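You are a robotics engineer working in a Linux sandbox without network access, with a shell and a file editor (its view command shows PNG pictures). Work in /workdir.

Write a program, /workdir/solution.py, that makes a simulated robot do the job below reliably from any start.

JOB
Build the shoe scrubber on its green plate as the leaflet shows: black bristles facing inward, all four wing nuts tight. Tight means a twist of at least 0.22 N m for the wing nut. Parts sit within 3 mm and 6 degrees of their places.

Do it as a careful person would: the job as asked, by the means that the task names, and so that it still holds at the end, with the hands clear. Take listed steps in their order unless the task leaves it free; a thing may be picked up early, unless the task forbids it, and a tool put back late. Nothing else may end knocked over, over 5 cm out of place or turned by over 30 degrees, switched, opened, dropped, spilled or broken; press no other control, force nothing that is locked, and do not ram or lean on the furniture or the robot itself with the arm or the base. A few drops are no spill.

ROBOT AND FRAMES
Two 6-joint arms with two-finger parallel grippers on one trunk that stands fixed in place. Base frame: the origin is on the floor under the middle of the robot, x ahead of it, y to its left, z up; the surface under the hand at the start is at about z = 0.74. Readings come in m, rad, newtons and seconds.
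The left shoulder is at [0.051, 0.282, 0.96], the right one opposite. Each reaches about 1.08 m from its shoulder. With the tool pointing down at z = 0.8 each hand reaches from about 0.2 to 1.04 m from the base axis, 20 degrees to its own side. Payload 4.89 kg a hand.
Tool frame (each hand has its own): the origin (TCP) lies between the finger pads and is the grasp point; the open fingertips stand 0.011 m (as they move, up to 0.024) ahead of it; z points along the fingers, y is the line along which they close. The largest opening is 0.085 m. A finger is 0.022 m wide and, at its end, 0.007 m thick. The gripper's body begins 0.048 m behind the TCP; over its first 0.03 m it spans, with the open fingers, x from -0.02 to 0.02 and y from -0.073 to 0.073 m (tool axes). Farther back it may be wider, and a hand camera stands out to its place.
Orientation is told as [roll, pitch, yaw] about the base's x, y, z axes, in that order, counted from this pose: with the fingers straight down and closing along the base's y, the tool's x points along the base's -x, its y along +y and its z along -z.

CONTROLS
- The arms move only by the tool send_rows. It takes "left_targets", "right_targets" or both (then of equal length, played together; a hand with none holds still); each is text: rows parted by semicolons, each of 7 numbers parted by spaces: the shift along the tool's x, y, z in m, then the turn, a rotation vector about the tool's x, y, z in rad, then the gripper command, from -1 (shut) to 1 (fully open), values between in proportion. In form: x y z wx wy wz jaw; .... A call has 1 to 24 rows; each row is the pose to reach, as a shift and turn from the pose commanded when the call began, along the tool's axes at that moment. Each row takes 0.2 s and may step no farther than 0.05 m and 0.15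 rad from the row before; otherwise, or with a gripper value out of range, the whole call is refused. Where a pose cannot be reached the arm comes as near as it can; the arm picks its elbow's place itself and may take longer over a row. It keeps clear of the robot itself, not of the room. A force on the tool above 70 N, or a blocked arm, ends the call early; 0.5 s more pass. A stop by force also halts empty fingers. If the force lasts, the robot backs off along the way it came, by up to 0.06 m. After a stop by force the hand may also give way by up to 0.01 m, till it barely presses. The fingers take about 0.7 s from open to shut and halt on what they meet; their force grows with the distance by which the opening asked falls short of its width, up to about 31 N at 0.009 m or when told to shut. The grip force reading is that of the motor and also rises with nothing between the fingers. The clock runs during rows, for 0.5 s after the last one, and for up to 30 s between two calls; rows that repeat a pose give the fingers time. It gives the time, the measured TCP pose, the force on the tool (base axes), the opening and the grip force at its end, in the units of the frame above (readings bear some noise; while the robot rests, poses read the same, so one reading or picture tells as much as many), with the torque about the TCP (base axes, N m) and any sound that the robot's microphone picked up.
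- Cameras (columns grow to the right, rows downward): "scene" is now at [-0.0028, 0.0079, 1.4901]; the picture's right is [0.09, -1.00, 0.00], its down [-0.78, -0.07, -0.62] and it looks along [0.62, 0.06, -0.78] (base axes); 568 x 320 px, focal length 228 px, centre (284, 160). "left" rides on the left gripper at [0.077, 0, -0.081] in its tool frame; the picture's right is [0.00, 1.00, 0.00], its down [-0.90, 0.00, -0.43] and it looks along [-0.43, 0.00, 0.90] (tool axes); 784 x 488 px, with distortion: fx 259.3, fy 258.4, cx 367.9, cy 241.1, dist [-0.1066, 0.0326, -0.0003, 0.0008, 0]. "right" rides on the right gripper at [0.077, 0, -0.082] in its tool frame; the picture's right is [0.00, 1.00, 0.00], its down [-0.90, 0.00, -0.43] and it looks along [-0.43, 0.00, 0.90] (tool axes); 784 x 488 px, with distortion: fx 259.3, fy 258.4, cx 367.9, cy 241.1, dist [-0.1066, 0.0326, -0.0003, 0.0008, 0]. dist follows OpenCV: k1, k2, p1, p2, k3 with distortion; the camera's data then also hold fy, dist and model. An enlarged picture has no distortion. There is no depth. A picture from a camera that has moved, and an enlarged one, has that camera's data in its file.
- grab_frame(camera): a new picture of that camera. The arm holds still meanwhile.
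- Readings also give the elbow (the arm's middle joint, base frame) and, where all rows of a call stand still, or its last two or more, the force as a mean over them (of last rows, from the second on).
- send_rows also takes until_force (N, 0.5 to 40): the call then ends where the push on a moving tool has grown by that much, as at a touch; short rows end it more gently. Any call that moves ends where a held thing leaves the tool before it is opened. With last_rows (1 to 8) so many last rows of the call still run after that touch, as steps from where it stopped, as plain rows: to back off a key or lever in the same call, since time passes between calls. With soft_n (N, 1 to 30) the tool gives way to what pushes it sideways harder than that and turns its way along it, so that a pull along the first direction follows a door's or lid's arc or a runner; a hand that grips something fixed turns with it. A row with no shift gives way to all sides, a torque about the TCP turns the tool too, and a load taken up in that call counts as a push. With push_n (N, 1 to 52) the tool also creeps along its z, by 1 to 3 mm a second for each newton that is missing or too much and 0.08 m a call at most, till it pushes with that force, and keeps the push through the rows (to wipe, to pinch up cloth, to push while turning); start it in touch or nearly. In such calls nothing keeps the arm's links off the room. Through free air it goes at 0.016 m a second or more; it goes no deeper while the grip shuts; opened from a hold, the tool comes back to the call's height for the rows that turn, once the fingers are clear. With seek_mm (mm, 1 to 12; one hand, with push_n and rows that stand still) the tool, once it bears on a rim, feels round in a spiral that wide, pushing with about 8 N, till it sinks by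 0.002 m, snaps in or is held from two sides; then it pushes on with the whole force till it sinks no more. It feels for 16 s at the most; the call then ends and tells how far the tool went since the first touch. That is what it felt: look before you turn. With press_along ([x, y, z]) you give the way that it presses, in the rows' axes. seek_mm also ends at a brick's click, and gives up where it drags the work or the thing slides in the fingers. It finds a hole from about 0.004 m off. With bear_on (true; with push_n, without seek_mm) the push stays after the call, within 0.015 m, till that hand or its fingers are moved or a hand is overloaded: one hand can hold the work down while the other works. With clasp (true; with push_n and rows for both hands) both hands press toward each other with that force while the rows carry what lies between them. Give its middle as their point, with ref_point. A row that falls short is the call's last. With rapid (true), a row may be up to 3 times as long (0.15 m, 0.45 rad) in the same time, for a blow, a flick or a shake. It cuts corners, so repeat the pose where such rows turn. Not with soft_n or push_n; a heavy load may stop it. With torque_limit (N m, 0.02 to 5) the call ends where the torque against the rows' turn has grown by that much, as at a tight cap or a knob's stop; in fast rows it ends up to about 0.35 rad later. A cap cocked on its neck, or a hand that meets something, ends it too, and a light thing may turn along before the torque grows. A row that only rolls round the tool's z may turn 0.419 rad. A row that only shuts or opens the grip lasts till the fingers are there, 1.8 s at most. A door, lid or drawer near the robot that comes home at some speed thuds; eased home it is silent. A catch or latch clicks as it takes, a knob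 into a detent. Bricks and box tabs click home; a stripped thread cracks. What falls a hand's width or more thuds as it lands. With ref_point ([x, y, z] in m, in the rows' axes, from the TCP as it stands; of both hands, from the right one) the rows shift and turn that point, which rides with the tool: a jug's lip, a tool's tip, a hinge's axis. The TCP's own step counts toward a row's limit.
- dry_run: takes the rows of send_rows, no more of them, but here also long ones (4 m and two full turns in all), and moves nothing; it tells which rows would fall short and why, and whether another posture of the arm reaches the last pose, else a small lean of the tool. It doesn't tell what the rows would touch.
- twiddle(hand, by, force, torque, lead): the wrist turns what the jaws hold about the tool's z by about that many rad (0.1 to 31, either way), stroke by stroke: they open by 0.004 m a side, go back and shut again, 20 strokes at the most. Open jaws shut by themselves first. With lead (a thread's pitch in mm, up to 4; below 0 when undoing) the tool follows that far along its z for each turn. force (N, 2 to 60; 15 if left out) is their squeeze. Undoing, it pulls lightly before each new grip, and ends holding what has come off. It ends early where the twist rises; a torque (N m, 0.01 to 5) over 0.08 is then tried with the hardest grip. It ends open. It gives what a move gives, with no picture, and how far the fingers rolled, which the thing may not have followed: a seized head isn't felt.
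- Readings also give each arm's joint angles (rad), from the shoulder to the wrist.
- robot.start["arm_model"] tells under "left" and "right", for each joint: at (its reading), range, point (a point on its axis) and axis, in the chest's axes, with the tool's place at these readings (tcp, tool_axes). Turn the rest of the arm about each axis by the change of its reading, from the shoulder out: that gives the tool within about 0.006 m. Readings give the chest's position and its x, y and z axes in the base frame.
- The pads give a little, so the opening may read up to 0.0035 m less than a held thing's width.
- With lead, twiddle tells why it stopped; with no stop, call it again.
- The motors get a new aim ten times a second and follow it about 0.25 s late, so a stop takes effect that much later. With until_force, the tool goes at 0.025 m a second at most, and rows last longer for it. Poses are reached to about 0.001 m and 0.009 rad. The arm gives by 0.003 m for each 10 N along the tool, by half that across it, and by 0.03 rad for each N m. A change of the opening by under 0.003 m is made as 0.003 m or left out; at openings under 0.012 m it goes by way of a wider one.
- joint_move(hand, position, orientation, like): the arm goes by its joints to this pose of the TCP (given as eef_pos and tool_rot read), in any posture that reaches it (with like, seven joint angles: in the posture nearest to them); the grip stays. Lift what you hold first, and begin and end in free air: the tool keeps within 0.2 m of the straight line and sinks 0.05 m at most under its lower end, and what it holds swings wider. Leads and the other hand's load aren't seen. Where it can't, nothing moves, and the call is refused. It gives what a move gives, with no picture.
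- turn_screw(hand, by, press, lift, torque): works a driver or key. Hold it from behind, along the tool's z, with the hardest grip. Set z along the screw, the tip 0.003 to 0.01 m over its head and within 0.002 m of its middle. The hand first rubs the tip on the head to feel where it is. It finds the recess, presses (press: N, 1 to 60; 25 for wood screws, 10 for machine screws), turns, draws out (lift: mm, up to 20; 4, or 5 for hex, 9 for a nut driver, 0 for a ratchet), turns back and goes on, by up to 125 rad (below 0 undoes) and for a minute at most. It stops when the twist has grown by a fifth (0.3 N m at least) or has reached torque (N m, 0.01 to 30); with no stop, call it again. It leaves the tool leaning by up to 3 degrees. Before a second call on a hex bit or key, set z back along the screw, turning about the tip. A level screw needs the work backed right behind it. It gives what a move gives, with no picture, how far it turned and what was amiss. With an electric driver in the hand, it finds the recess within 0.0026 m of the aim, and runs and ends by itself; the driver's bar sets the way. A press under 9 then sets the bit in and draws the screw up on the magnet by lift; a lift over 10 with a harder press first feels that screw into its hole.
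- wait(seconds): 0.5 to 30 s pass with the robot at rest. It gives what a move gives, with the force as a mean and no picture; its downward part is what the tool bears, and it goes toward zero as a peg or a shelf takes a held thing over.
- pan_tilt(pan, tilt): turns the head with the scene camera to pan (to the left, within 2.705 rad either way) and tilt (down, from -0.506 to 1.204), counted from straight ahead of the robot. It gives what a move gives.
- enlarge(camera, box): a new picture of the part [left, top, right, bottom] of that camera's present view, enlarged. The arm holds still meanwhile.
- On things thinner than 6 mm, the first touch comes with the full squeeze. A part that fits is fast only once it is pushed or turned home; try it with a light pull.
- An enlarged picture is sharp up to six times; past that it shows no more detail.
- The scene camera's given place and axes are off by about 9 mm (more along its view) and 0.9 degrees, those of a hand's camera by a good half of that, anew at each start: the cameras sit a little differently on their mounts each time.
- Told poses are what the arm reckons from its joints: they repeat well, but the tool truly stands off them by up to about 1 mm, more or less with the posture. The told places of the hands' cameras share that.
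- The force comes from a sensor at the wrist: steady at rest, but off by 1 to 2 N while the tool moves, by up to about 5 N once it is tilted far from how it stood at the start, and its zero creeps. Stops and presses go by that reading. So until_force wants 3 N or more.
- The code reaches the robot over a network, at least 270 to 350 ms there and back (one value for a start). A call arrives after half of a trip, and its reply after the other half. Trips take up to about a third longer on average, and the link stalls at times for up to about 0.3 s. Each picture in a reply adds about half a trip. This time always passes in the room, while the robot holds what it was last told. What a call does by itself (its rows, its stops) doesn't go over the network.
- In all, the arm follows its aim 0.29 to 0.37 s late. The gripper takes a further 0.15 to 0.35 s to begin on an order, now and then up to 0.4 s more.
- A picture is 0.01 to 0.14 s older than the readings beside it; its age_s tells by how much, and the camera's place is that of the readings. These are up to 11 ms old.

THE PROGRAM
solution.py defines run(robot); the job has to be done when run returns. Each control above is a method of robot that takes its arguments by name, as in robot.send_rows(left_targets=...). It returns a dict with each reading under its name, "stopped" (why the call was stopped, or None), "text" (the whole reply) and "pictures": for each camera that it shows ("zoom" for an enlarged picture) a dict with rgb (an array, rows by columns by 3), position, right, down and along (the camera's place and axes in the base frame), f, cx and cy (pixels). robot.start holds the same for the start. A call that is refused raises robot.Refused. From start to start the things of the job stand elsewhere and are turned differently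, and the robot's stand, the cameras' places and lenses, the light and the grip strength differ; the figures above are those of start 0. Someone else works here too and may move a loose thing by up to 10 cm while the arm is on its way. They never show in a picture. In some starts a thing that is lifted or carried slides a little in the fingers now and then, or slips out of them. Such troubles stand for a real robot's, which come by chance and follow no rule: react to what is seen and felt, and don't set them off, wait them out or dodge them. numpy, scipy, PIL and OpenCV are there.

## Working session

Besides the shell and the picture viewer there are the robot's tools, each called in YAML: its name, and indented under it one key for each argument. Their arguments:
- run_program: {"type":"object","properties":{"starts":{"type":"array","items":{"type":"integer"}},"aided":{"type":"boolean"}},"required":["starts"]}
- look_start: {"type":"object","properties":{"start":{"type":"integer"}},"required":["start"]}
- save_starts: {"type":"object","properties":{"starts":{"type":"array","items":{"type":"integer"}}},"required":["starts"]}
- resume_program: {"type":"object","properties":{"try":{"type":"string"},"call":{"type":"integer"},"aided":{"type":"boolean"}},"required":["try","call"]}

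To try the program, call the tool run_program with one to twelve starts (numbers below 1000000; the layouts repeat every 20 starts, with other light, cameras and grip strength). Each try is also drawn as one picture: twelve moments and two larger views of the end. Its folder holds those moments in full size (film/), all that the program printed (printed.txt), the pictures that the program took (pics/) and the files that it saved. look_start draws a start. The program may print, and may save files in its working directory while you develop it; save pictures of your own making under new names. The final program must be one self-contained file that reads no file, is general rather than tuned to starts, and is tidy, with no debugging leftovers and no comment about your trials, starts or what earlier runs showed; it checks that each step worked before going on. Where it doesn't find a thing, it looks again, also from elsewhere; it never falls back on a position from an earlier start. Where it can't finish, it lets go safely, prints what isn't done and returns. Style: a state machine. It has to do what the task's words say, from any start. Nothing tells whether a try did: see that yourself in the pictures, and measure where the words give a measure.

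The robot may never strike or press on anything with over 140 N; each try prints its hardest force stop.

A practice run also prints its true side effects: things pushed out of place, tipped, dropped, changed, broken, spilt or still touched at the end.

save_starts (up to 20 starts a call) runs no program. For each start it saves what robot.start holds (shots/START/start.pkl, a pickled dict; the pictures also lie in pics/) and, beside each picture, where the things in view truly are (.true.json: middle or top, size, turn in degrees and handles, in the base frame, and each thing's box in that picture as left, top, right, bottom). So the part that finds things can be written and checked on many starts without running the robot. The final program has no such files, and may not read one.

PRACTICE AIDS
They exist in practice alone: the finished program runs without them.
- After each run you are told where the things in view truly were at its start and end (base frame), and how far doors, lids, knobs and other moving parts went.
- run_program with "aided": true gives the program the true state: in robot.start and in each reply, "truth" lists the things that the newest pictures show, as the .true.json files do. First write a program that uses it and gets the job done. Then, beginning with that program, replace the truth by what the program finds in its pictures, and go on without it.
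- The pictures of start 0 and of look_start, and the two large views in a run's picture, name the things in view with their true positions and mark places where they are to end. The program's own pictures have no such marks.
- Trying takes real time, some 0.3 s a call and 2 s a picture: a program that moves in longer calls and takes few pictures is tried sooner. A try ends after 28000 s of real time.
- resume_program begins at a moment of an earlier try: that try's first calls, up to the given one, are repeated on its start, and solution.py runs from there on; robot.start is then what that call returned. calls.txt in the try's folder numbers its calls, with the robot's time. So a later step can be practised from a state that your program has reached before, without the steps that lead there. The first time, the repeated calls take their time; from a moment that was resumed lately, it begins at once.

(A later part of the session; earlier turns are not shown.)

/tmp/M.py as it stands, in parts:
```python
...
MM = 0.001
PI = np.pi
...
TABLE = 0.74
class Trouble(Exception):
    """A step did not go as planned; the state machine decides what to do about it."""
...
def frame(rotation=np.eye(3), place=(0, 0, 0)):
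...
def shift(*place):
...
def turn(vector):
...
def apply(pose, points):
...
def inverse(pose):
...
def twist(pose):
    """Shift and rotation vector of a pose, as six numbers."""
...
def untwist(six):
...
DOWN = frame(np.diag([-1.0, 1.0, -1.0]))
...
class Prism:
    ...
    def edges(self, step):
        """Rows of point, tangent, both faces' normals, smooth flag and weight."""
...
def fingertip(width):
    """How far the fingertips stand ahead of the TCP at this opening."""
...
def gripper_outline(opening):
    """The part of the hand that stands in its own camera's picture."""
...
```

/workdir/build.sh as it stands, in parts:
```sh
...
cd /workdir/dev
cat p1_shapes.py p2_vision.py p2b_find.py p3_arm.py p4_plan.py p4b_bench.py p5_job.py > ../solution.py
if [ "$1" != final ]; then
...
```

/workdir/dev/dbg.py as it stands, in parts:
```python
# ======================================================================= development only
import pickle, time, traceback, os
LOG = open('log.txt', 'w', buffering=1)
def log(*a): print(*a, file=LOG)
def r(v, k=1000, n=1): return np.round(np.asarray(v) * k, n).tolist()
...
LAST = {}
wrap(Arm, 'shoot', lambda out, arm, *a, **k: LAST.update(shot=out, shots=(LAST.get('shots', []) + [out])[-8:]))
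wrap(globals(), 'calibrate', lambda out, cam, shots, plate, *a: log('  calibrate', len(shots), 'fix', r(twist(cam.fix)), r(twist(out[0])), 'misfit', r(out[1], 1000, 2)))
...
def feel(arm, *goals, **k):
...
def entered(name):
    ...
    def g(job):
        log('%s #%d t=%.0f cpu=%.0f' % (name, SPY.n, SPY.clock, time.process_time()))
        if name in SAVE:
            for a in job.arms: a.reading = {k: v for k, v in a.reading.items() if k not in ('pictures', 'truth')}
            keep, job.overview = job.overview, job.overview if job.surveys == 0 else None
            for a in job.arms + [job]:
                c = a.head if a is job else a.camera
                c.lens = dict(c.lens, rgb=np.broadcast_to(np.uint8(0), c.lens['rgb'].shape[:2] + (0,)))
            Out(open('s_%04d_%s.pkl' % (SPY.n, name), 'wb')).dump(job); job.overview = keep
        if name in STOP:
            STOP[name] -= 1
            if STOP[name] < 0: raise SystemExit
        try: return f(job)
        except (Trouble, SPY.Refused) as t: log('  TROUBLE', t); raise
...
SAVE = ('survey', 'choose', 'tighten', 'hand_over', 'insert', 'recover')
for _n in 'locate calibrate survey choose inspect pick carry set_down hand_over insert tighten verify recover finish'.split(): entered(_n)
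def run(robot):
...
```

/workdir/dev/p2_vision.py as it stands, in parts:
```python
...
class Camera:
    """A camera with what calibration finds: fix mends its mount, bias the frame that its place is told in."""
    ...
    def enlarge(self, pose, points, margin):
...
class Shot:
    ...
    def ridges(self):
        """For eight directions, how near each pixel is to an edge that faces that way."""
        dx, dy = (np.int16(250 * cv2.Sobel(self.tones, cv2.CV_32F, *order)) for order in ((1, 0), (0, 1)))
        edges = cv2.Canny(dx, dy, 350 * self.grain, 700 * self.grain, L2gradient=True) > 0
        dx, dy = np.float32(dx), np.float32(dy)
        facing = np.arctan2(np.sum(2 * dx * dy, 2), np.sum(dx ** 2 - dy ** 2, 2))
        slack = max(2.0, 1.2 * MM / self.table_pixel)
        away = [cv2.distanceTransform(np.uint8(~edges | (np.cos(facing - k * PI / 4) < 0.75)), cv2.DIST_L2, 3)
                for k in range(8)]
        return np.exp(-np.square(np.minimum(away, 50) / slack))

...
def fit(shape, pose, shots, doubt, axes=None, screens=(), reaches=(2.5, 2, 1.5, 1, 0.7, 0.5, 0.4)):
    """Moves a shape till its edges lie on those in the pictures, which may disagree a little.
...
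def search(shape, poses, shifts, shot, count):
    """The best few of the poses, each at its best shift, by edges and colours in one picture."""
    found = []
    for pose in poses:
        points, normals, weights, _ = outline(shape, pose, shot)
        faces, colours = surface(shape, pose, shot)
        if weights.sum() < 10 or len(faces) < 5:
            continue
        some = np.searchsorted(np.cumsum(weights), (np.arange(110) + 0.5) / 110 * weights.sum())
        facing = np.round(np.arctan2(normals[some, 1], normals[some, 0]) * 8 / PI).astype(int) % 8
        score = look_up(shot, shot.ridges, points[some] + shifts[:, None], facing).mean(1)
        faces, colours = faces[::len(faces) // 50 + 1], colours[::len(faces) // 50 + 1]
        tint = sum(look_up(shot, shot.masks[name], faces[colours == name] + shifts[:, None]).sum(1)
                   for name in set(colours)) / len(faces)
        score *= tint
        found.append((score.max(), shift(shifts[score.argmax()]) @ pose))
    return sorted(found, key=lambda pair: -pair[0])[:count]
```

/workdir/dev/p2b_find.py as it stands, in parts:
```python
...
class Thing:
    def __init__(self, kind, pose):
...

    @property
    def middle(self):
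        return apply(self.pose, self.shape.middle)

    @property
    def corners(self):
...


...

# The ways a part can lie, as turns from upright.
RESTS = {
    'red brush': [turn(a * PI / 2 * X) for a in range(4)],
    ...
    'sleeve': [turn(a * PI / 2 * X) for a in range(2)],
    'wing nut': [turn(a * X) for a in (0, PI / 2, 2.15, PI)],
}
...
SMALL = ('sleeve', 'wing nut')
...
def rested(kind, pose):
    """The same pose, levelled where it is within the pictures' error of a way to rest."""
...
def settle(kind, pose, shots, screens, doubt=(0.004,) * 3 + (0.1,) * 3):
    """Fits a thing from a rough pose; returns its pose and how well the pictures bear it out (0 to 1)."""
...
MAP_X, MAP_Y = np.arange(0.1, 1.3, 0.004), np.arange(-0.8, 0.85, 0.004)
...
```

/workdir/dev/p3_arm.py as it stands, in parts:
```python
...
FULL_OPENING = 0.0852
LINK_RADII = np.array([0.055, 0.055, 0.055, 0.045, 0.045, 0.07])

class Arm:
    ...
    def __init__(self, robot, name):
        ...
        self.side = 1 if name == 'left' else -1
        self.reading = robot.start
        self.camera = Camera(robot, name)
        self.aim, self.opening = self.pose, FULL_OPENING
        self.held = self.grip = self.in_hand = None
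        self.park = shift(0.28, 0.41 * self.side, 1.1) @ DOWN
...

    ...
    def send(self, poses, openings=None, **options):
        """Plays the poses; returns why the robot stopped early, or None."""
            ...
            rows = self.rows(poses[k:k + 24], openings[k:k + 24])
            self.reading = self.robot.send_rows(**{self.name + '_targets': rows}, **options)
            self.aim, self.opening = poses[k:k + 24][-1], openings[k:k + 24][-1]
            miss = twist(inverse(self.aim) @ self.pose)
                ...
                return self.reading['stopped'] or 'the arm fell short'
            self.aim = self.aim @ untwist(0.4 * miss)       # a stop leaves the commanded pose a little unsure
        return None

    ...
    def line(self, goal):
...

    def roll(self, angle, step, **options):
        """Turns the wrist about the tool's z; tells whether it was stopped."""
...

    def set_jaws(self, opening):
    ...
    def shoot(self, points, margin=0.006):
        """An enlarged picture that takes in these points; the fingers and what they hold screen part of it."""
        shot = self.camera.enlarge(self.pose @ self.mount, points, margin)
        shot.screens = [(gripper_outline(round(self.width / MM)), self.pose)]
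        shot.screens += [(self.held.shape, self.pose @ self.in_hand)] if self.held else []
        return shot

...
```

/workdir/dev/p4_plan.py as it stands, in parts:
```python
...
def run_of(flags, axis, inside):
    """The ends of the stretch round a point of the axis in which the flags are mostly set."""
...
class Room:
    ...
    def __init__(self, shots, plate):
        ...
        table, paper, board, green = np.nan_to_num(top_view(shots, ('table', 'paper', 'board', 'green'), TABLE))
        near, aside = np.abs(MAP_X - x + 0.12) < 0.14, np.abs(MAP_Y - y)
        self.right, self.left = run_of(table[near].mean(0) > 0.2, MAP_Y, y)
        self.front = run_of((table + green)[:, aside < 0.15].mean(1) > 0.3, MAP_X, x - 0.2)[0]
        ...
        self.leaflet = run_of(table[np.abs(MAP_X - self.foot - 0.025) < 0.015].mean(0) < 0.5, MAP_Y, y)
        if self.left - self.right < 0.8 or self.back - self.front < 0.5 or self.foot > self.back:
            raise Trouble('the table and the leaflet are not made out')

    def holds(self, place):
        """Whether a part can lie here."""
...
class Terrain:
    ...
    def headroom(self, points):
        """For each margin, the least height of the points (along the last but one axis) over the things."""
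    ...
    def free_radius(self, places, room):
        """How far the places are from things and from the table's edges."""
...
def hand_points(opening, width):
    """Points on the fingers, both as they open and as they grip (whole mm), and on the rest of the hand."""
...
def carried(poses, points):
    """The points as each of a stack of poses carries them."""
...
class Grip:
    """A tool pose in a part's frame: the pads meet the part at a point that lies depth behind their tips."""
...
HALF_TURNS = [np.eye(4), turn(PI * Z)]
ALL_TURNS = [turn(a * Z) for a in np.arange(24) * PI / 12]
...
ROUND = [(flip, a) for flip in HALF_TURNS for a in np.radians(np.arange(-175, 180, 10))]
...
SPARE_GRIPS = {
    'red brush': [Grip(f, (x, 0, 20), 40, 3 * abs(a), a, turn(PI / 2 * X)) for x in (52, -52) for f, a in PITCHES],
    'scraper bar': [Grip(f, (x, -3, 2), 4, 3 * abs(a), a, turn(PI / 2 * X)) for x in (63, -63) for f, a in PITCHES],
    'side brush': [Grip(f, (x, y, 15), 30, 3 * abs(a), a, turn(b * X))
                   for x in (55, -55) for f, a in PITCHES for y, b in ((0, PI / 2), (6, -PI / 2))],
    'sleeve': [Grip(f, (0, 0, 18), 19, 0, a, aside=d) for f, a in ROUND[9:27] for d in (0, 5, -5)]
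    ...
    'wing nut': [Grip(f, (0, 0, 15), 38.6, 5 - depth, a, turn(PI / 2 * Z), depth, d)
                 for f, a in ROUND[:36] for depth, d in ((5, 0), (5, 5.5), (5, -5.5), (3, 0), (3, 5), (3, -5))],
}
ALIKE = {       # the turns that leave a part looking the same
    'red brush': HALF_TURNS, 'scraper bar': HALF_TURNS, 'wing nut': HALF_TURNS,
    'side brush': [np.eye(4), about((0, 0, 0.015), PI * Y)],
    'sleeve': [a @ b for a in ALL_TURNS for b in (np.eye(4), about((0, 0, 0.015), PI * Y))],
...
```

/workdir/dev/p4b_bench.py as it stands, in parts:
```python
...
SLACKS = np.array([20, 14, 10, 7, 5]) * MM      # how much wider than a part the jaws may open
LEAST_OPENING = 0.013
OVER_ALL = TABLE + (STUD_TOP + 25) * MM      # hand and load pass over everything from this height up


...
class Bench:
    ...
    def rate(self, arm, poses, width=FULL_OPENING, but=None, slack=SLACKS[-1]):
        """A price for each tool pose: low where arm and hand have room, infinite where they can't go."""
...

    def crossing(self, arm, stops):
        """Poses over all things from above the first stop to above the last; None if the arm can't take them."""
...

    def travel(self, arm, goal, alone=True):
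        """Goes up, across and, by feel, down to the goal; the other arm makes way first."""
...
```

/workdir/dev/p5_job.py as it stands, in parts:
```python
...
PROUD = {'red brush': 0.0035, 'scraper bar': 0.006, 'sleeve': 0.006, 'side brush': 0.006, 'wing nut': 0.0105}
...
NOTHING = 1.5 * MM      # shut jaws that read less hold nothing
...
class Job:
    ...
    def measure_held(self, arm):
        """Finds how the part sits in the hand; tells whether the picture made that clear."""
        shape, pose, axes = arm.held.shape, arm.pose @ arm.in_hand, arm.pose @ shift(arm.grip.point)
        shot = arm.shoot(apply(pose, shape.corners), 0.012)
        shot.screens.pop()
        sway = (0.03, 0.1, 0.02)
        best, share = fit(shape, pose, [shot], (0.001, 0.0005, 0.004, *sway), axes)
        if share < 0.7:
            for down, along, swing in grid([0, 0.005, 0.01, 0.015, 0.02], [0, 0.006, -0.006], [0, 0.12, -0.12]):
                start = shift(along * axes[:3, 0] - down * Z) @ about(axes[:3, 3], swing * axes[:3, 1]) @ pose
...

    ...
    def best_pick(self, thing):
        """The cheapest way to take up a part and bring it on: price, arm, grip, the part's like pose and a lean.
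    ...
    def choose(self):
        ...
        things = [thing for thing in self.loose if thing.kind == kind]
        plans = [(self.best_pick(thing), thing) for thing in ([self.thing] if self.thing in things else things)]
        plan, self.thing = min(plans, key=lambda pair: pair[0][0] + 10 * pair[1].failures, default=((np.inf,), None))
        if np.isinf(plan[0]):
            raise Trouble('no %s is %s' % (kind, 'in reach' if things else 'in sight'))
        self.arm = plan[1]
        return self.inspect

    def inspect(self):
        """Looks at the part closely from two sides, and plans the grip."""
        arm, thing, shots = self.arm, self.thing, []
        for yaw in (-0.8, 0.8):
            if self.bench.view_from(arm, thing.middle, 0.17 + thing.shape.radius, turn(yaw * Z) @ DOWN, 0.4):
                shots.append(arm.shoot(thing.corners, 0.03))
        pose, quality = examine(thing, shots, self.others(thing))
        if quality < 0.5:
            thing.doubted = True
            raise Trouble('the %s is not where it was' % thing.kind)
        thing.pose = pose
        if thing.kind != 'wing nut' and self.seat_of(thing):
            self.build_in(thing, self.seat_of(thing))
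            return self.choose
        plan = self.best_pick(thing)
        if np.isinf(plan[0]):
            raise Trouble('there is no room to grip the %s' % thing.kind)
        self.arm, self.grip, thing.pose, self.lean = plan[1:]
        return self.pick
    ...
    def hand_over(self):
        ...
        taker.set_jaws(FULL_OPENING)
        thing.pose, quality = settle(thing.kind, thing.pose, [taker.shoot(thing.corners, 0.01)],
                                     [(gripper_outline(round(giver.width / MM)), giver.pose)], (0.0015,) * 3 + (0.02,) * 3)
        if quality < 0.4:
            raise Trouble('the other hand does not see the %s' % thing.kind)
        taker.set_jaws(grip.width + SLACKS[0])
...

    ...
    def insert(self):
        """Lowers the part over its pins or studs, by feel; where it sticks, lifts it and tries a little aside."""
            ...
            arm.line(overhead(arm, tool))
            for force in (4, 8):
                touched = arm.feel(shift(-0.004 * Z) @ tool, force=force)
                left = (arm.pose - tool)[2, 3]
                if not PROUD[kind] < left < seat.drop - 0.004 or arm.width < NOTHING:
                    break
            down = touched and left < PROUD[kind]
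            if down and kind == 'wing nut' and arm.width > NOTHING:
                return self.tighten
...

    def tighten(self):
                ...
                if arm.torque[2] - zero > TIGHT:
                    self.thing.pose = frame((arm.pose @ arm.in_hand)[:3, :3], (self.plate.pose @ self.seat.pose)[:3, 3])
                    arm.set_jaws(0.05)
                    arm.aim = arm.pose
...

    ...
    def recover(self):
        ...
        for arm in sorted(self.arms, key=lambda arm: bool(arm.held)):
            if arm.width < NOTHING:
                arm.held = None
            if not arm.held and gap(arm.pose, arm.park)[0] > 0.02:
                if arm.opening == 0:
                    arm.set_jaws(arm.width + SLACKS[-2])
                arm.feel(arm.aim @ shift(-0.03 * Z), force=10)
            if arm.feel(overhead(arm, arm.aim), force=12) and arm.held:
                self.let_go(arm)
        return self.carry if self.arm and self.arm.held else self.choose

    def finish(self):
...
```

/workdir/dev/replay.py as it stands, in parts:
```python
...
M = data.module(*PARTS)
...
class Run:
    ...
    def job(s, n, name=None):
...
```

```bash
cd /workdir/dev; dmesg 2>/dev/null | grep -i "killed process" | tail -3; cp -r /workdir/dev /workdir/dev_v19; python - <<'E'
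import re
def sub(f, a, b, n=1):
    s = open(f).read(); assert s.count(a) >= 1, (f, a); assert n != 1 or s.count(a) == 1, (f, a, s.count(a)); open(f, 'w').write(s.replace(a, b))
# --- arm: pose from the newest picture, clipped correction
sub('p3_arm.py', """        self.reading = robot.start
        self.camera = Camera(robot, name)
""", """        self.camera = Camera(robot, name)
        self.read(robot.start)
""")
sub('p3_arm.py', """    @property
    def pose(self):
        tilt = Rotation.from_euler('xyz', self.reading[self.name + '_tool_rot']).as_matrix()
        return self.camera.bias @ frame(tilt, self.reading[self.name + '_eef_pos']) @ DOWN
""", """    def read(self, reading):
        tilt = Rotation.from_euler('xyz', reading[self.name + '_tool_rot']).as_matrix()
        self.reading, self.told = reading, frame(tilt, reading[self.name + '_eef_pos']) @ DOWN

    @property
    def pose(self):
        return self.camera.bias @ self.told
""")
sub('p3_arm.py', """            self.reading = self.robot.send_rows(**{self.name + '_targets': rows}, **options)
""", """            self.read(self.robot.send_rows(**{self.name + '_targets': rows}, **options))
""")
sub('p3_arm.py', """            self.aim = self.aim @ untwist(0.4 * miss)       # a stop leaves the commanded pose a little unsure
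""", """            self.aim = self.aim @ untwist(0.4 * np.clip(miss, -DRIFT, DRIFT))
""")
sub('p3_arm.py', """LINK_RADII =""", """DRIFT = np.repeat([0.001, 0.006], 3)      # how unsure a stop leaves the commanded pose; a larger miss is lag
LINK_RADII =""")
sub('p3_arm.py', """        shot = self.camera.enlarge(self.pose @ self.mount, points, margin)
""", """        shot = self.camera.enlarge(self.pose @ self.mount, points, margin)
        self.told = shot.told @ inverse(self.mount)       # the arm may have settled since its last reading
""")
sub('p3_arm.py', """    def roll(self, angle""", """    def seek(self):
        \"\"\"Feels round in a small spiral till the held thing sinks over its post.\"\"\"
        self.send([self.aim] * 2, push_n=8, seek_mm=3)
        self.aim = self.pose

    def roll(self, angle""")
# --- room
sub('p4_plan.py', "near, aside = np.abs(MAP_X - x + 0.12) < 0.14, np.abs(MAP_Y - y)", "near, aside = np.abs(MAP_X - x + 0.05) < 0.28, np.abs(MAP_Y - y)")
sub('p4_plan.py', "run_of(table[near].mean(0) > 0.2, MAP_Y, y)", "run_of(table[near].mean(0) > 0.12, MAP_Y, y)")
sub('p4_plan.py', "self.left - self.right < 0.8 or", "self.left - self.right < 1.0 or")
# --- rolled nuts
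sub('p2b_find.py', """# The ways a part can lie, as turns from upright.
""", """# The ways a part can lie, as turns from upright. A nut on its side mostly rolls till a wing touches down.
NUT_ROLLS = (0.307, -0.307)
""")
sub('p2b_find.py', """[turn(a * X) for a in (0, PI / 2, 2.15, PI)],""", """[np.eye(4), *(turn(PI / 2 * X) @ turn(a * Z) for a in (*NUT_ROLLS, 0)), turn(2.15 * X), turn(PI * X)],""")
sub('p4_plan.py', """(3, 0), (3, 5), (3, -5))],
""", """(3, 0), (3, 5), (3, -5))]
    + [Grip(f, (0, 0, 15), 37.9, price, a, turn((PI / 2 + roll) * Z), depth, d * sign)
       for f, a in ROUND[:36] for roll in NUT_ROLLS for sign in (1, -1)
       for price, depth, d in ((1, 5.8, 4.8), (3, 5.3, 5.3), (1, 6.4, 1), (3, 5.7, 1))],
""")
# --- memory
sub('p2_vision.py', "return np.exp(-np.square(np.minimum(away, 50) / slack))", "return np.float16(np.exp(-np.square(np.minimum(away, 50) / slack)))")
sub('p2_vision.py', "points[some] + shifts[:, None], facing).mean(1)", "points[some] + shifts[:, None], facing).mean(1, np.float32)")
sub('dbg.py', "LAST.update(shot=out, shots=(LAST.get('shots', []) + [out])[-8:])", "LAST.update(shot=out)")
sub('dbg.py', "log('%s #%d t=%.0f cpu=%.0f' % (name, SPY.n, SPY.clock, time.process_time()))", "log('%s #%d t=%.0f cpu=%.0f mem=%d' % (name, SPY.n, SPY.clock, time.process_time(), resource.getrusage(0).ru_maxrss // 1024))")
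sub('dbg.py', "import pickle, time, traceback, os", "import pickle, time, traceback, os, resource")
sub('dbg.py', "inspect pick carry", "inspect shove pick carry")
sub('dbg.py', "                snd = [", "                if 'seek_mm' in k: log('      ', out['text'].split('clock')[0][:300], out['text'][-200:].replace('\\n', ' | '))\n                snd = [")
# --- shove
sub('p4b_bench.py', """    def crossing(self""", """    def shoves(self, arm, thing):
        \"\"\"The ways to push a thing along with the fingertips: a price, and the tool's first and last pose.\"\"\"
        terrain, points = self.terrain(thing), apply(thing.pose, thing.shape.edges[:, :3])
        size = round(LEAST_OPENING / MM)
        for spin in ALL_TURNS:
            steps = np.outer(np.linspace(0, SHOVE + 0.004, 17), spin[:3, 0])
            behind = np.min((points - thing.middle) @ spin[:3, 0]) - 0.015
            end, room = thing.middle + steps[-1], terrain.headroom(points + steps[:, None])[0]
            for flip in HALF_TURNS if room.min() > min(room[0], 0) - 0.002 and self.room.holds(end) else ():
                tools = np.array([shift(thing.middle + step) @ spin @ shift(behind * X) @ flip @ DOWN for step in steps])
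                tools[:, 2, 3] += 0.0015 - terrain.headroom(carried(tools, hand_points(size, size)[0]))[1].min()
                if points[:, 2].max() > tools[0, 2, 3] - fingertip(LEAST_OPENING) + 0.003:
                    yield (self.rate(arm, tools, LEAST_OPENING, thing, 0).max() + 500 * (tools[0, 2, 3] - TABLE)
                           - 400 * min(terrain.free_radius(end, self.room), 0.05), tools[0], tools[-1])

    def crossing(self""")
sub('p4b_bench.py', "LEAST_OPENING = 0.013\n", "LEAST_OPENING = 0.013\nSHOVE = 0.06\n")
sub('p5_job.py', """        plans = [(self.best_pick(thing), thing) for thing in ([self.thing] if self.thing in things else things)]
        plan, self.thing = min(plans, key=lambda pair: pair[0][0] + 10 * pair[1].failures, default=((np.inf,), None))
        if np.isinf(plan[0]):
            raise Trouble('no %s is %s' % (kind, 'in reach' if things else 'in sight'))
        self.arm = plan[1]
        return self.inspect
""", """        if not things:
            raise Trouble('no %s is in sight' % kind)
        plans = [(self.best_pick(thing), thing) for thing in ([self.thing] if self.thing in things else things)]
        plan, self.thing = min(plans, key=lambda pair: min(pair[0][0], 200) + 10 * pair[1].failures)
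        self.arm = plan[1] if np.isfinite(plan[0]) else self.arms[int(self.thing.middle[1] < 0)]
        return self.inspect
""")
sub('p5_job.py', """        if np.isinf(plan[0]):
            raise Trouble('there is no room to grip the %s' % thing.kind)
        self.arm, self.grip, thing.pose, self.lean = plan[1:]
        return self.pick
""", """        if np.isinf(plan[0]):
            return self.shove
        self.arm, self.grip, thing.pose, self.lean = plan[1:]
        return self.pick

    def shove(self):
        \"\"\"Pushes a part that the jaws can't get round out into the open.\"\"\"
        thing = self.thing
        self.picks += 1
        ways = [(price + self.chance.uniform(0, 4 * thing.failures), arm, start, end)
                for arm in self.arms for price, start, end in self.bench.shoves(arm, thing) if np.isfinite(price)]
        if not ways:
            raise Trouble('there is no room to get at the %s' % thing.kind)
        _, arm, start, end = min(ways, key=lambda way: way[0])
        self.arm = arm
        arm.set_jaws(LEAST_OPENING)
        self.bench.travel(arm, start)
        arm.feel(end, force=8)
        thing.pose = shift((arm.pose - start)[:3, 3] * 0.9) @ thing.pose
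        thing.failures += 1
        arm.line(shift(0.04 * Z) @ arm.aim)
        return self.inspect
""")
# --- the part in the hand
sub('p5_job.py', """        shape, pose, axes = arm.held.shape, arm.pose @ arm.in_hand, arm.pose @ shift(arm.grip.point)
        shot = arm.shoot(apply(pose, shape.corners), 0.012)
        shot.screens.pop()
        sway = (0.03, 0.1, 0.02)
""", """        if arm.width < NOTHING:
            raise Trouble('the %s has slipped out of the jaws' % arm.held.kind)
        shape, grip = arm.held.shape, arm.grip
        shot = arm.shoot(apply(arm.pose @ arm.in_hand, shape.corners), 0.012)
        shot.screens.pop()
        axes = arm.pose @ shift(grip.point)
        slid = twist(shift(-grip.point) @ arm.in_hand @ grip.pose @ shift(grip.point))
        pose = axes @ untwist(slid * (1, 0, 1, 0, 1, 0)) @ shift(-grip.point) @ inverse(grip.pose)      # flat to the pads
        sway = (0.012, 0.1, 0.015)
""")
sub('p5_job.py', "[0, 0.006, -0.006], [0, 0.12, -0.12]", "[0, 0.003, -0.003, 0.006, -0.006], [0, 0.12, -0.12]")
sub('p5_job.py', """        thing.pose, quality = settle(thing.kind, thing.pose, [taker.shoot(thing.corners, 0.01)],
                                     [(gripper_outline(round(giver.width / MM)), giver.pose)], (0.0015,) * 3 + (0.02,) * 3)
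        if quality < 0.4:
""", """        thing.pose, share = fit(thing.shape, thing.pose, [taker.shoot(thing.corners, 0.01)], (0.0015,) * 3 + (0.02,) * 3,
                                screens=[(gripper_outline(round(giver.width / MM)), giver.pose)])
        if share < 0.4:
""")
sub('p5_job.py', """                    self.thing.pose = frame((arm.pose @ arm.in_hand)[:3, :3], (self.plate.pose @ self.seat.pose)[:3, 3])
""", """                    self.thing.pose = self.plate.pose @ self.seat.pose
""")
sub('p5_job.py', """            if arm.width < NOTHING:
                arm.held = None
            if not arm.held and""", """            arm.send([arm.aim] * 3)
            if arm.width < NOTHING:
                arm.held = None
            if not arm.held and""")
sub('p5_job.py', """            for force in (4, 8):
                touched = arm.feel(shift(-0.004 * Z) @ tool, force=force)
                left = (arm.pose - tool)[2, 3]
                if not PROUD[kind] < left < seat.drop - 0.004 or arm.width < NOTHING:
                    break
            down = touched and left < PROUD[kind]
""", """            below = shift(-0.004 * Z) @ tool
            touched = arm.feel(*(shift(0, 0, seat.drop + k * MM) @ tool for k in range(3, -5, -1)), below)
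            if kind in SMALL and (arm.pose - tool)[2, 3] > seat.drop - 0.004:
                arm.seek()
                below = frame(below[:3, :3], (*arm.pose[:2, 3], below[2, 3]))
            if PROUD[kind] < (arm.pose - tool)[2, 3] < seat.drop - 0.004 and arm.width > NOTHING:
                touched = arm.feel(below, force=8)
            down = touched and (arm.pose - tool)[2, 3] < PROUD[kind]
""")
E
python t15.py | cut -c1-150; cat > t16.py <<'E'
from replay import *
import time
np.set_printoptions(precision=2, suppress=True, linewidth=150)
import sys; sys.path.insert(0, '/workdir/dev_v19')
OLD = [g for k, v in M.SPARE_GRIPS.items() for g in (v if k != 'wing nut' else v[:216])]
for s in (8, 11, 13, 15, 16, 17, 18, 20, 21):
    run = Run('019_start%d' % s); job = run.job(9999)
    for a in job.arms: a.read(a.reading)
    job.put_aside = False
    for t in job.loose:
        t.pose = M.rested(t.kind, t.pose)
        low = t.corners[:, 2].min(); lv = min((0.74, 0.749), key=lambda v: abs(v - low)); t.pose = M.shift(0, 0, lv - low) @ t.pose
        t0 = time.time(); p = job.best_pick(t); t1 = time.time()
        out = 'price %.1f' % p[0]
        if len(p) > 1:
            tool = p[3] @ p[2].pose
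            out += ' %s w %.1f z %s y %s point %s' % (p[1].name, p[2].width * 1000, tool[:3, 2], tool[:3, 1], r(p[2].point))
        ways = sorted([(w[0], a.name, w[1], w[2]) for a in job.arms for w in job.bench.shoves(a, t) if np.isfinite(w[0])], key=lambda w: w[0])
        if ways: w = ways[0]; out += ' | shove %d: %.1f %s %s tip %.1f' % (len(ways), w[0], w[1], r((w[3] - w[2])[:2, 3], 1000, 0), 1000 * (w[2][2, 3] - M.fingertip(0.013)))
        print(s, r(t.middle, 1000, 0), out, 'time %.1f %.1f' % (t1 - t0, time.time() - t1))
E
python t16.py
```

```text
8 005_scene.png [693.0, 15.0] {'right': -610.0, 'left': 642.0, 'front': 302.0, 'back': 1146.0, 'foot': 918.0, 'leaflet': [-186.0, 266.0]} 
11 005_scene.png [761.0, -6.0] {'right': -602.0, 'left': 622.0, 'front': 330.0, 'back': 1134.0, 'foot': 938.0, 'leaflet': [-214.0, 234.0]} 
13 005_scene.png [679.0, 143.0] {'right': -450.0, 'left': 758.0, 'front': 262.0, 'back': 1050.0, 'foot': 854.0, 'leaflet': [-58.0, 390.0]} 
13 009_scene.png [678.0, 144.0] {'right': -450.0, 'left': 754.0, 'front': 258.0, 'back': 1058.0, 'foot': 850.0, 'leaflet': [-62.0, 390.0]} 
15 005_scene.png [647.0, 5.0] {'right': -582.0, 'left': 606.0, 'front': 274.0, 'back': 1062.0, 'foot': 854.0, 'leaflet': [-222.0, 198.0]} 
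16 005_scene.png [591.0, 50.0] {'right': -542.0, 'left': 654.0, 'front': 182.0, 'back': 966.0, 'foot': 758.0, 'leaflet': [-162.0, 266.0]} 
17 005_scene.png [606.0, 156.0] {'right': -450.0, 'left': 758.0, 'front': 218.0, 'back': 1018.0, 'foot': 802.0, 'leaflet': [-94.0, 350.0]} 
18 005_scene.png [603.0, -58.0] {'right': -658.0, 'left': 538.0, 'front': 206.0, 'back': 970.0, 'foot': 778.0, 'leaflet': [-278.0, 162.0]} 
18 012_scene.png [604.0, -57.0] {'right': -658.0, 'left': 538.0, 'front': 214.0, 'back': 974.0, 'foot': 774.0, 'leaflet': [-278.0, 158.0]} 
20 005_scene.png [629.0, 100.0] {'right': -522.0, 'left': 706.0, 'front': 246.0, 'back': 1058.0, 'foot': 842.0, 'leaflet': [-118.0, 326.0]} 
21 005_scene.png [597.0, 4.0] {'right': -606.0, 'left': 618.0, 'front': 218.0, 'back': 1022.0, 'foot': 810.0, 'leaflet': [-206.0, 234.0]} 
8 [530.0, -206.0, 748.0] price inf | shove 50: -0.6 right [-55.0, -32.0] tip 750.5 time 1.3 0.7
8 [578.0, -392.0, 757.0] price 33.9 right w 37.9 z [-0.11 -0.81 -0.57] y [-0.99  0.14  0.  ] point [-5.3, 0.0, 17.6] | shove 22: 5.5 right [-62.0, -17.0] tip 756.5 time 1.2 0.6
11 [619.0, -188.0, 757.0] price 39.8 right w 37.9 z [-0.26  0.78 -0.57] y [ 0.95  0.31 -0.  ] point [-5.3, 0.0, 17.6] | shove 4: 11.6 right [-45.0, -45.0] tip 750.5 time 1.2 0.2
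13 [578.0, -70.0, 757.0] price inf | shove 14: 10.8 right [-64.0, 0.0] tip 756.5 time 1.2 0.3
15 [545.0, -194.0, 749.0] price inf | shove 27: 0.1 right [-45.0, 45.0] tip 750.5 time 1.1 0.5
15 [571.0, -289.0, 757.0] price 32.0 right w 37.9 z [ 0.11 -0.7  -0.71] y [ 0.99  0.16 -0.  ] point [4.8, 0.0, 17.1] time 1.3 0.2
16 [471.0, -155.0, 757.0] price 36.1 left w 37.9 z [ 0.76  0.05 -0.65] y [ 0.06 -1.   -0.01] point [-4.8, 0.0, 17.1] | shove 57: 3.0 right [-64.0, 0.0] tip 750.4 time 1.2 0.9
16 [352.0, -15.0, 748.0] price 32.1 right w 37.9 z [ 0.71 -0.01 -0.71] y [0.01 1.   0.  ] point [4.8, 0.0, 17.1] | shove 92: -5.0 right [55.0, 32.0] tip 741.5 time 1.4 1.3
17 [539.0, -99.0, 757.0] price 36.6 left w 37.9 z [ 0.03 -0.71 -0.71] y [-1.   -0.05  0.  ] point [-5.3, 0.0, 17.6] time 1.3 0.1
17 [372.0, 106.0, 748.0] price 32.6 left w 37.9 z [ 0.71  0.01 -0.71] y [-0.01  1.    0.  ] point [4.8, 0.0, 17.1] | shove 92: -4.9 left [55.0, -32.0] tip 741.5 time 1.4 1.4
18 [468.0, -407.0, 757.0] price 38.0 right w 37.9 z [ 0.68 -0.2  -0.71] y [0.29 0.96 0.  ] point [5.3, 0.0, 17.6] time 1.2 0.2
18 [441.0, -293.0, 747.0] price inf | shove 29: 0.2 right [-45.0, 45.0] tip 750.4 time 1.2 0.5
20 [494.0, -203.0, 749.0] price inf | shove 27: 2.6 right [-45.0, 45.0] tip 750.5 time 1.1 0.4
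21 [490.0, -205.0, 748.0] price inf | shove 50: -0.1 right [-55.0, -32.0] tip 750.5 time 1.1 0.7
```

```bash
cd /workdir; cat build.sh; ls dev; wc -l dev/*.py; ls runs | tail -30; free -m
```

```text
#!/bin/bash
# build.sh [final | dev [STOP dict] [resume pickle]]
cd /workdir/dev
cat p1_shapes.py p2_vision.py p2b_find.py p3_arm.py p4_plan.py p4b_bench.py p5_job.py > ../solution.py
if [ "$1" != final ]; then
  echo "STOP = dict($2); RESUME = '$3'" >> ../solution.py; cat dbg.py >> ../solution.py
  [ -n "$4" ] && cat $4 >> ../solution.py
fi
python -m py_compile ../solution.py
base0.py
cal1.py
cal_left.npy
cal_right.npy
data.py
dbg.py
mont.py
off.py
p1_shapes.py
p2_vision.py
p2b_find.py
p3_arm.py
p4_plan.py
p4b_bench.py
p5_job.py
rect.py
replay.py
t1.py
t10.py
t11.py
t12.py
t13.py
t14.py
t15.py
t16.py
t2.py
t3.py
t4.py
t5.py
t6.py
t7.py
t8.py
t9.py
topview.py
x_servo.py
x_strip.py
x_survey.py
x_tight.py
x_wall.py
    67 dev/base0.py
    31 dev/cal1.py
    50 dev/data.py
   127 dev/dbg.py
    14 dev/mont.py
    33 dev/off.py
   260 dev/p1_shapes.py
   358 dev/p2_vision.py
   240 dev/p2b_find.py
   165 dev/p3_arm.py
   157 dev/p4_plan.py
   169 dev/p4b_bench.py
   516 dev/p5_job.py
    31 dev/rect.py
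    28 dev/replay.py
     8 dev/t1.py
    40 dev/t10.py
    16 dev/t11.py
    10 dev/t12.py
    19 dev/t13.py
     7 dev/t14.py
    18 dev/t15.py
    20 dev/t16.py
    18 dev/t2.py
    43 dev/t3.py
    15 dev/t4.py
    54 dev/t5.py
    35 dev/t6.py
    22 dev/t7.py
    36 dev/t8.py
    18 dev/t9.py
    16 dev/topview.py
    21 dev/x_servo.py
    12 dev/x_strip.py
    56 dev/x_survey.py
    37 dev/x_tight.py
    15 dev/x_wall.py
  2782 total
009_start5
009_start6
009_start9
010_start6
011_start5
012_start0
013_start0
014_start0
014_start1
015_start0
015_start1
015_start12
015_start2
015_start5
015_start7
016_start2
017_start2
018_start2
019_start11
019_start13
019_start14
019_start15
019_start16
019_start17
019_start18
019_start19
019_start20
019_start21
019_start23
019_start8
               total        used        free      shared  buff/cache   available
Mem:            3984         361        3552          13         304        3622
Swap:              0           0           0
```

```bash
cd /workdir; cat dev/p1_shapes.py
```

```text
"""Builds the shoe scrubber: red brushes, scraper bars, sleeves, side brushes, wing nuts.

Poses are 4 x 4 matrices in the base frame, lengths are metres (shapes are drawn in mm).
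"""
from contextlib import suppress
from functools import cached_property, lru_cache

import cv2
import numpy as np
from scipy.optimize import least_squares
from scipy.spatial.transform import Rotation

MM = 0.001
PI = np.pi
X, Y, Z = np.eye(3)
TABLE = 0.74


class Trouble(Exception):
    """A step did not go as planned; the state machine decides what to do about it."""


# ---------------------------------------------------------------- poses

def frame(rotation=np.eye(3), place=(0, 0, 0)):
    pose = np.eye(4)
    pose[:3, :3], pose[:3, 3] = rotation, place
    return pose


def shift(*place):
    return frame(place=np.ravel(place))


def turn(vector):
    return frame(Rotation.from_rotvec(vector).as_matrix())


def apply(pose, points):
    return np.asarray(points) @ pose[:3, :3].T + pose[:3, 3]


def inverse(pose):
    return np.linalg.inv(pose)


def twist(pose):
    """Shift and rotation vector of a pose, as six numbers."""
    return np.r_[pose[:3, 3], Rotation.from_matrix(pose[:3, :3]).as_rotvec()]


def untwist(six):
    return shift(six[:3]) @ turn(six[3:])


def gap(a, b):
    """Distance and angle between two poses."""
    six = twist(inverse(a) @ b)
    return np.linalg.norm(six[:3]), np.linalg.norm(six[3:])


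def about(point, vector):
    """A turn about an axis through the point."""
    return shift(point) @ turn(vector) @ shift(-np.asarray(point))


def unit(v):
    return v / np.maximum(np.linalg.norm(v, axis=-1, keepdims=True), 1e-12)


def grid(*axes):
    return np.stack(np.meshgrid(*axes, indexing='ij'), -1).reshape(-1, len(axes))


DOWN = frame(np.diag([-1.0, 1.0, -1.0]))


# ---------------------------------------------------------------- shapes

class Prism:
    """A convex outline (mm, anticlockwise) drawn out from z0 to z1."""

    def __init__(self, outline, z0, z1, colour=None, pose=np.eye(4), smooth=False, sharpness=1.0):
        self.outline = np.array(outline, float) * MM
        self.z0, self.z1, self.pose = z0 * MM, z1 * MM, pose
        self.colour, self.smooth, self.sharpness = colour, smooth, sharpness
        count = len(self.outline)
        low, high = (np.c_[self.outline, np.full(count, z)] for z in (self.z0, self.z1))
        self.low, self.high = apply(pose, low), apply(pose, high)
        sides = np.cross(unit(np.roll(low, -1, 0) - low), Z)
        self.normals = np.vstack([sides, -Z, Z]) @ pose[:3, :3].T
        self.offsets = np.sum(self.normals * np.vstack([self.low, self.low[0], self.high[0]]), 1)

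    def edges(self, step):
        """Rows of point, tangent, both faces' normals, smooth flag and weight."""
        rows, count = [], len(self.outline)
        for i in range(count):
            j = (i + 1) % count
            for a, b, face, smooth in ((self.low[i], self.low[j], count, False),
                                       (self.high[i], self.high[j], count + 1, False),
                                       (self.low[j], self.high[j], j, self.smooth)):
                n = max(1, round(np.linalg.norm(b - a) / step))
                for k in range(n):
                    rows.append(np.r_[a + (b - a) * (k + 0.5) / n, unit(b - a), self.normals[i],
                                      self.normals[face], smooth, self.sharpness])
        return np.array(rows)

    def faces(self, step):
        """Rows of point and normal, spread over the surface."""
        rows, count = [], len(self.outline)

        def spread(a, b):
            n = max(1, round(np.max(np.abs(b - a)) / step))
            return a + np.multiply.outer((np.arange(n) + 0.5) / n, b - a)
        for i in range(count):
            for p in spread(self.outline[i], self.outline[(i + 1) % count]):
                rows += [np.r_[apply(self.pose, np.r_[p, z]), self.normals[i]]
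                         for z in spread(self.z0, self.z1)]
        for p in grid(*map(spread, self.outline.min(0), self.outline.max(0))):
            for z, face in ((self.z0, count), (self.z1, count + 1)):
                point = apply(self.pose, np.r_[p, z])
                if np.all(self.normals @ point - self.offsets < 1e-6):
                    rows.append(np.r_[point, self.normals[face]])
        return np.array(rows)

    def span(self, origins, ways, shrink=0.0):
        """Where the lines origin + t * way enter and leave the prism."""
        rate = ways @ self.normals.T
        rate = np.where(np.abs(rate) < 1e-9, 1e-9, rate)
        t = (self.offsets - shrink - origins @ self.normals.T) / rate
        return np.where(rate < 0, t, -np.inf).max(1), np.where(rate > 0, t, np.inf).min(1)


def box(x0, x1, y0, y1, z0, z1, colour=None, **more):
    return Prism([(x0, y0), (x1, y0), (x1, y1), (x0, y1)], z0, z1, colour, **more)


def rod(x, y, radius, z0, z1, colour=None, sides=24, **more):
    angles = np.arange(sides) * 2 * PI / sides
    radius = radius * 2 / (1 + np.cos(PI / sides))
    outline = np.c_[x + radius * np.cos(angles), y + radius * np.sin(angles)]
    return Prism(outline, z0, z1, colour, smooth=True, **more)


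def ring(x, y, z, radius, facing=1, weight=1.0, count=20):
    """Edge rows of a circle (mm) that lies in a face, such as a hole's rim."""
    angles = (np.arange(count) + 0.5) * 2 * PI / count
    out = np.c_[np.cos(angles), np.sin(angles), np.zeros(count)]
    tail = np.tile(np.r_[facing * Z, facing * Z, 0, weight], (count, 1))
    return np.c_[(np.array([x, y, z]) + radius * out) * MM, np.cross(Z, out), tail]


class Shape:
    """A rigid thing made of prisms, with sample points on its edges and faces."""

    def __init__(self, prisms, rings=(), step=4 * MM):
        self.prisms = prisms
        self.corners = np.vstack([np.vstack([p.low, p.high]) for p in prisms])
        self.middle = (self.corners.min(0) + self.corners.max(0)) / 2
        self.radius = np.linalg.norm(self.corners - self.middle, axis=1).max()
        edges = np.vstack([p.edges(step) for p in prisms])
        a, b, c = (self.contains(edges[:, :3] + 0.1 * MM * (i * edges[:, 6:9] + j * edges[:, 9:12]))
                   for i, j in ((1, 1), (1, -1), (-1, 1)))
        self.edges = np.vstack([edges[(a == (b | c)) & ~(b & c) | (edges[:, 12] > 0)], *rings])
        faces = [p.faces(1.5 * step) for p in prisms]
        self.faces = np.vstack(faces)
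        self.colours = np.concatenate([[p.colour] * len(f) for p, f in zip(prisms, faces)])

    def contains(self, points, margin=0.0):
        return np.any([np.all(points @ p.normals.T - p.offsets < margin, 1) for p in self.prisms], 0)

    def hides(self, points, eye):
        """Which points this shape hides from the eye (all in the shape's frame)."""
        hidden = np.zeros(len(points), bool)
        ways = unit(eye - points)
        near = np.linalg.norm(np.cross(self.middle - points, ways), axis=1) < self.radius
        if near.any():
            points, ways = points[near], ways[near]
            reach = np.linalg.norm(eye - points, axis=1)
            for prism in self.prisms:
                enter, leave = prism.span(points, ways, 0.15 * MM)
                hidden[near] |= (enter < leave) & (leave > 0) & (enter < reach)
        return hidden


UPRIGHT = turn(X * PI / 2)      # makes a prism's outline stand in the x-z plane
ACROSS = frame(np.array([Y, Z, X]).T)      # the same for the y-z plane
STUDS = [(x, y) for x in (-93, 93) for y in (-83, 83)]
PINS = [(x, y) for x in (0, -50, 50) for y in (-83, 83)]
PLATE_TOP, PIN_TOP, COLLAR_TOP, STUD_TOP = 10, 17, 18, 98
WING = [(6.3, 3.0), (11.5, 4.5), (19.2, 12.3), (19.2, 18.5), (17, 21.4), (11.5, 20.7), (6.3, 11.5)]


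def plate_outline():
    arc = np.linspace(0, PI / 2, 5)
    return [(sx * 110 + 10 * np.cos(a + k * PI / 2), sy * 98 + 10 * np.sin(a + k * PI / 2))
            for k, (sx, sy) in enumerate(((1, 1), (-1, 1), (-1, -1), (1, -1))) for a in arc]


SHAPES = {
    'plate': Shape(
        [Prism(plate_outline(), 0, PLATE_TOP, 'green', smooth=True, sharpness=0.3)]
        + [rod(x, y, 11, PLATE_TOP, COLLAR_TOP, 'green', 16, sharpness=0.3) for x, y in STUDS]
        + [rod(x, y, 4, COLLAR_TOP, STUD_TOP - 2.5, 'steel', 16, sharpness=0.6) for x, y in STUDS]
        + [rod(x, y, 4, PLATE_TOP, PIN_TOP - 2, 'steel', 12, sharpness=0.1) for x, y in PINS],
        [ring(x, y, STUD_TOP, 3) for x, y in STUDS] + [ring(x, y, PIN_TOP, 2.8) for x, y in PINS],
        step=8 * MM),
    'tray': Shape(
        [box(-140, 140, -125, 125, 0, 9, 'board')]
        + [rod(-110, y, 3.5, 9, 21, 'board', 8, sharpness=0.1) for y in (-93, -31, 31, 93)], step=8 * MM),
    'red brush': Shape(
        [box(-71, 71, -16, 16, 0, 20, 'wood', sharpness=0.6), box(-96, -71, -16, 16, 0, 7, 'wood'),
         box(71, 96, -16, 16, 0, 7, 'wood'), box(-66, 66, -13, 13, 20, 40, 'red', sharpness=0.05)],
        [ring(x, 0, z, 4.5, facing) for x in (-83, 83) for z, facing in ((7, 1), (0, -1))]),
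    'scraper bar': Shape(
        [box(-106, 106, -10, 10, 0, 4, 'steel'), box(-45, 45, -2, 2, 4, 34, 'steel')],
        [ring(x, 0, z, 4.6, facing) for x in (-93, 93) for z, facing in ((4, 1), (0, -1))]),
    'sleeve': Shape(
        [rod(0, 0, 9.4, 0, 30, 'black', 32)],
        [ring(0, 0, z, 4.6, facing, 0.7) for z, facing in ((30, 1), (0, -1))], step=2 * MM),
    'side brush': Shape(
        [box(-100, 100, -13, 13, 0, 30, 'wood'), box(-65, 65, 13, 40, 4, 26, 'black', sharpness=0.05)],
        [ring(x, 0, z, 4.6, facing) for x in (-83, 83) for z, facing in ((30, 1), (0, -1))]),
    'wing nut': Shape(
        [rod(0, 0, 7.7, 0, 11.5, 'brass', 32)]
        + [Prism(WING, -1.7, 1.7, 'brass', turn(Z * a) @ UPRIGHT) for a in (0, PI)],
        [ring(0, 0, z, 4.6, facing, 0.5) for z, facing in ((11.5, 1), (0, -1))], step=1.5 * MM),
}


def fingertip(width):
    """How far the fingertips stand ahead of the TCP at this opening."""
    return np.sqrt(0.0575 ** 2 - (width / 2 - 0.0055) ** 2) - 0.033


@lru_cache(maxsize=None)
def gripper(opening):
    """Prisms of the fingers and of the rest of the hand at this opening (whole mm)."""
    half, tip = opening / 2, fingertip(opening * MM) / MM
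    pad = [(-11, tip - 37.5), (11, tip - 37.5), (11, tip - 3), (8, tip), (-8, tip), (-11, tip - 3)]
    elbow = (66 + half / 10, -60 - 0.7 * half)
    link = [(half, tip - 39), (min(half, 10), -75), (elbow[0], elbow[1] - 8), elbow,
            (half + 33, tip - 43), (half + 14, tip - 37)]
    link = cv2.convexHull(np.float32(link))[:, 0]
    fingers, hand = [], []
    for side in (np.eye(4), turn(Z * PI)):
        fingers.append(Prism(pad, -half - 7, -half, pose=side @ UPRIGHT))
        fingers.append(box(-7, 7, half + 7, half + 14, tip - 38, tip - 6, pose=side))
        hand.append(Prism(link, -17, 17, pose=side @ ACROSS))
    camera = [(65, -93), (75, -115), (100, -103), (90, -81)]
    hand += [box(-20, 20, -36, 36, -100, -47), rod(0, 0, 39, -200, -99, sides=12),
             box(-54, -30, -15, 15, -119, -81), Prism(camera, -14, 14, pose=UPRIGHT)]
    return fingers, hand


@lru_cache(maxsize=None)
def gripper_outline(opening):
    """The part of the hand that stands in its own camera's picture."""
    fingers, hand = gripper(opening)
    return Shape(fingers + hand[:3], step=0.1)
```

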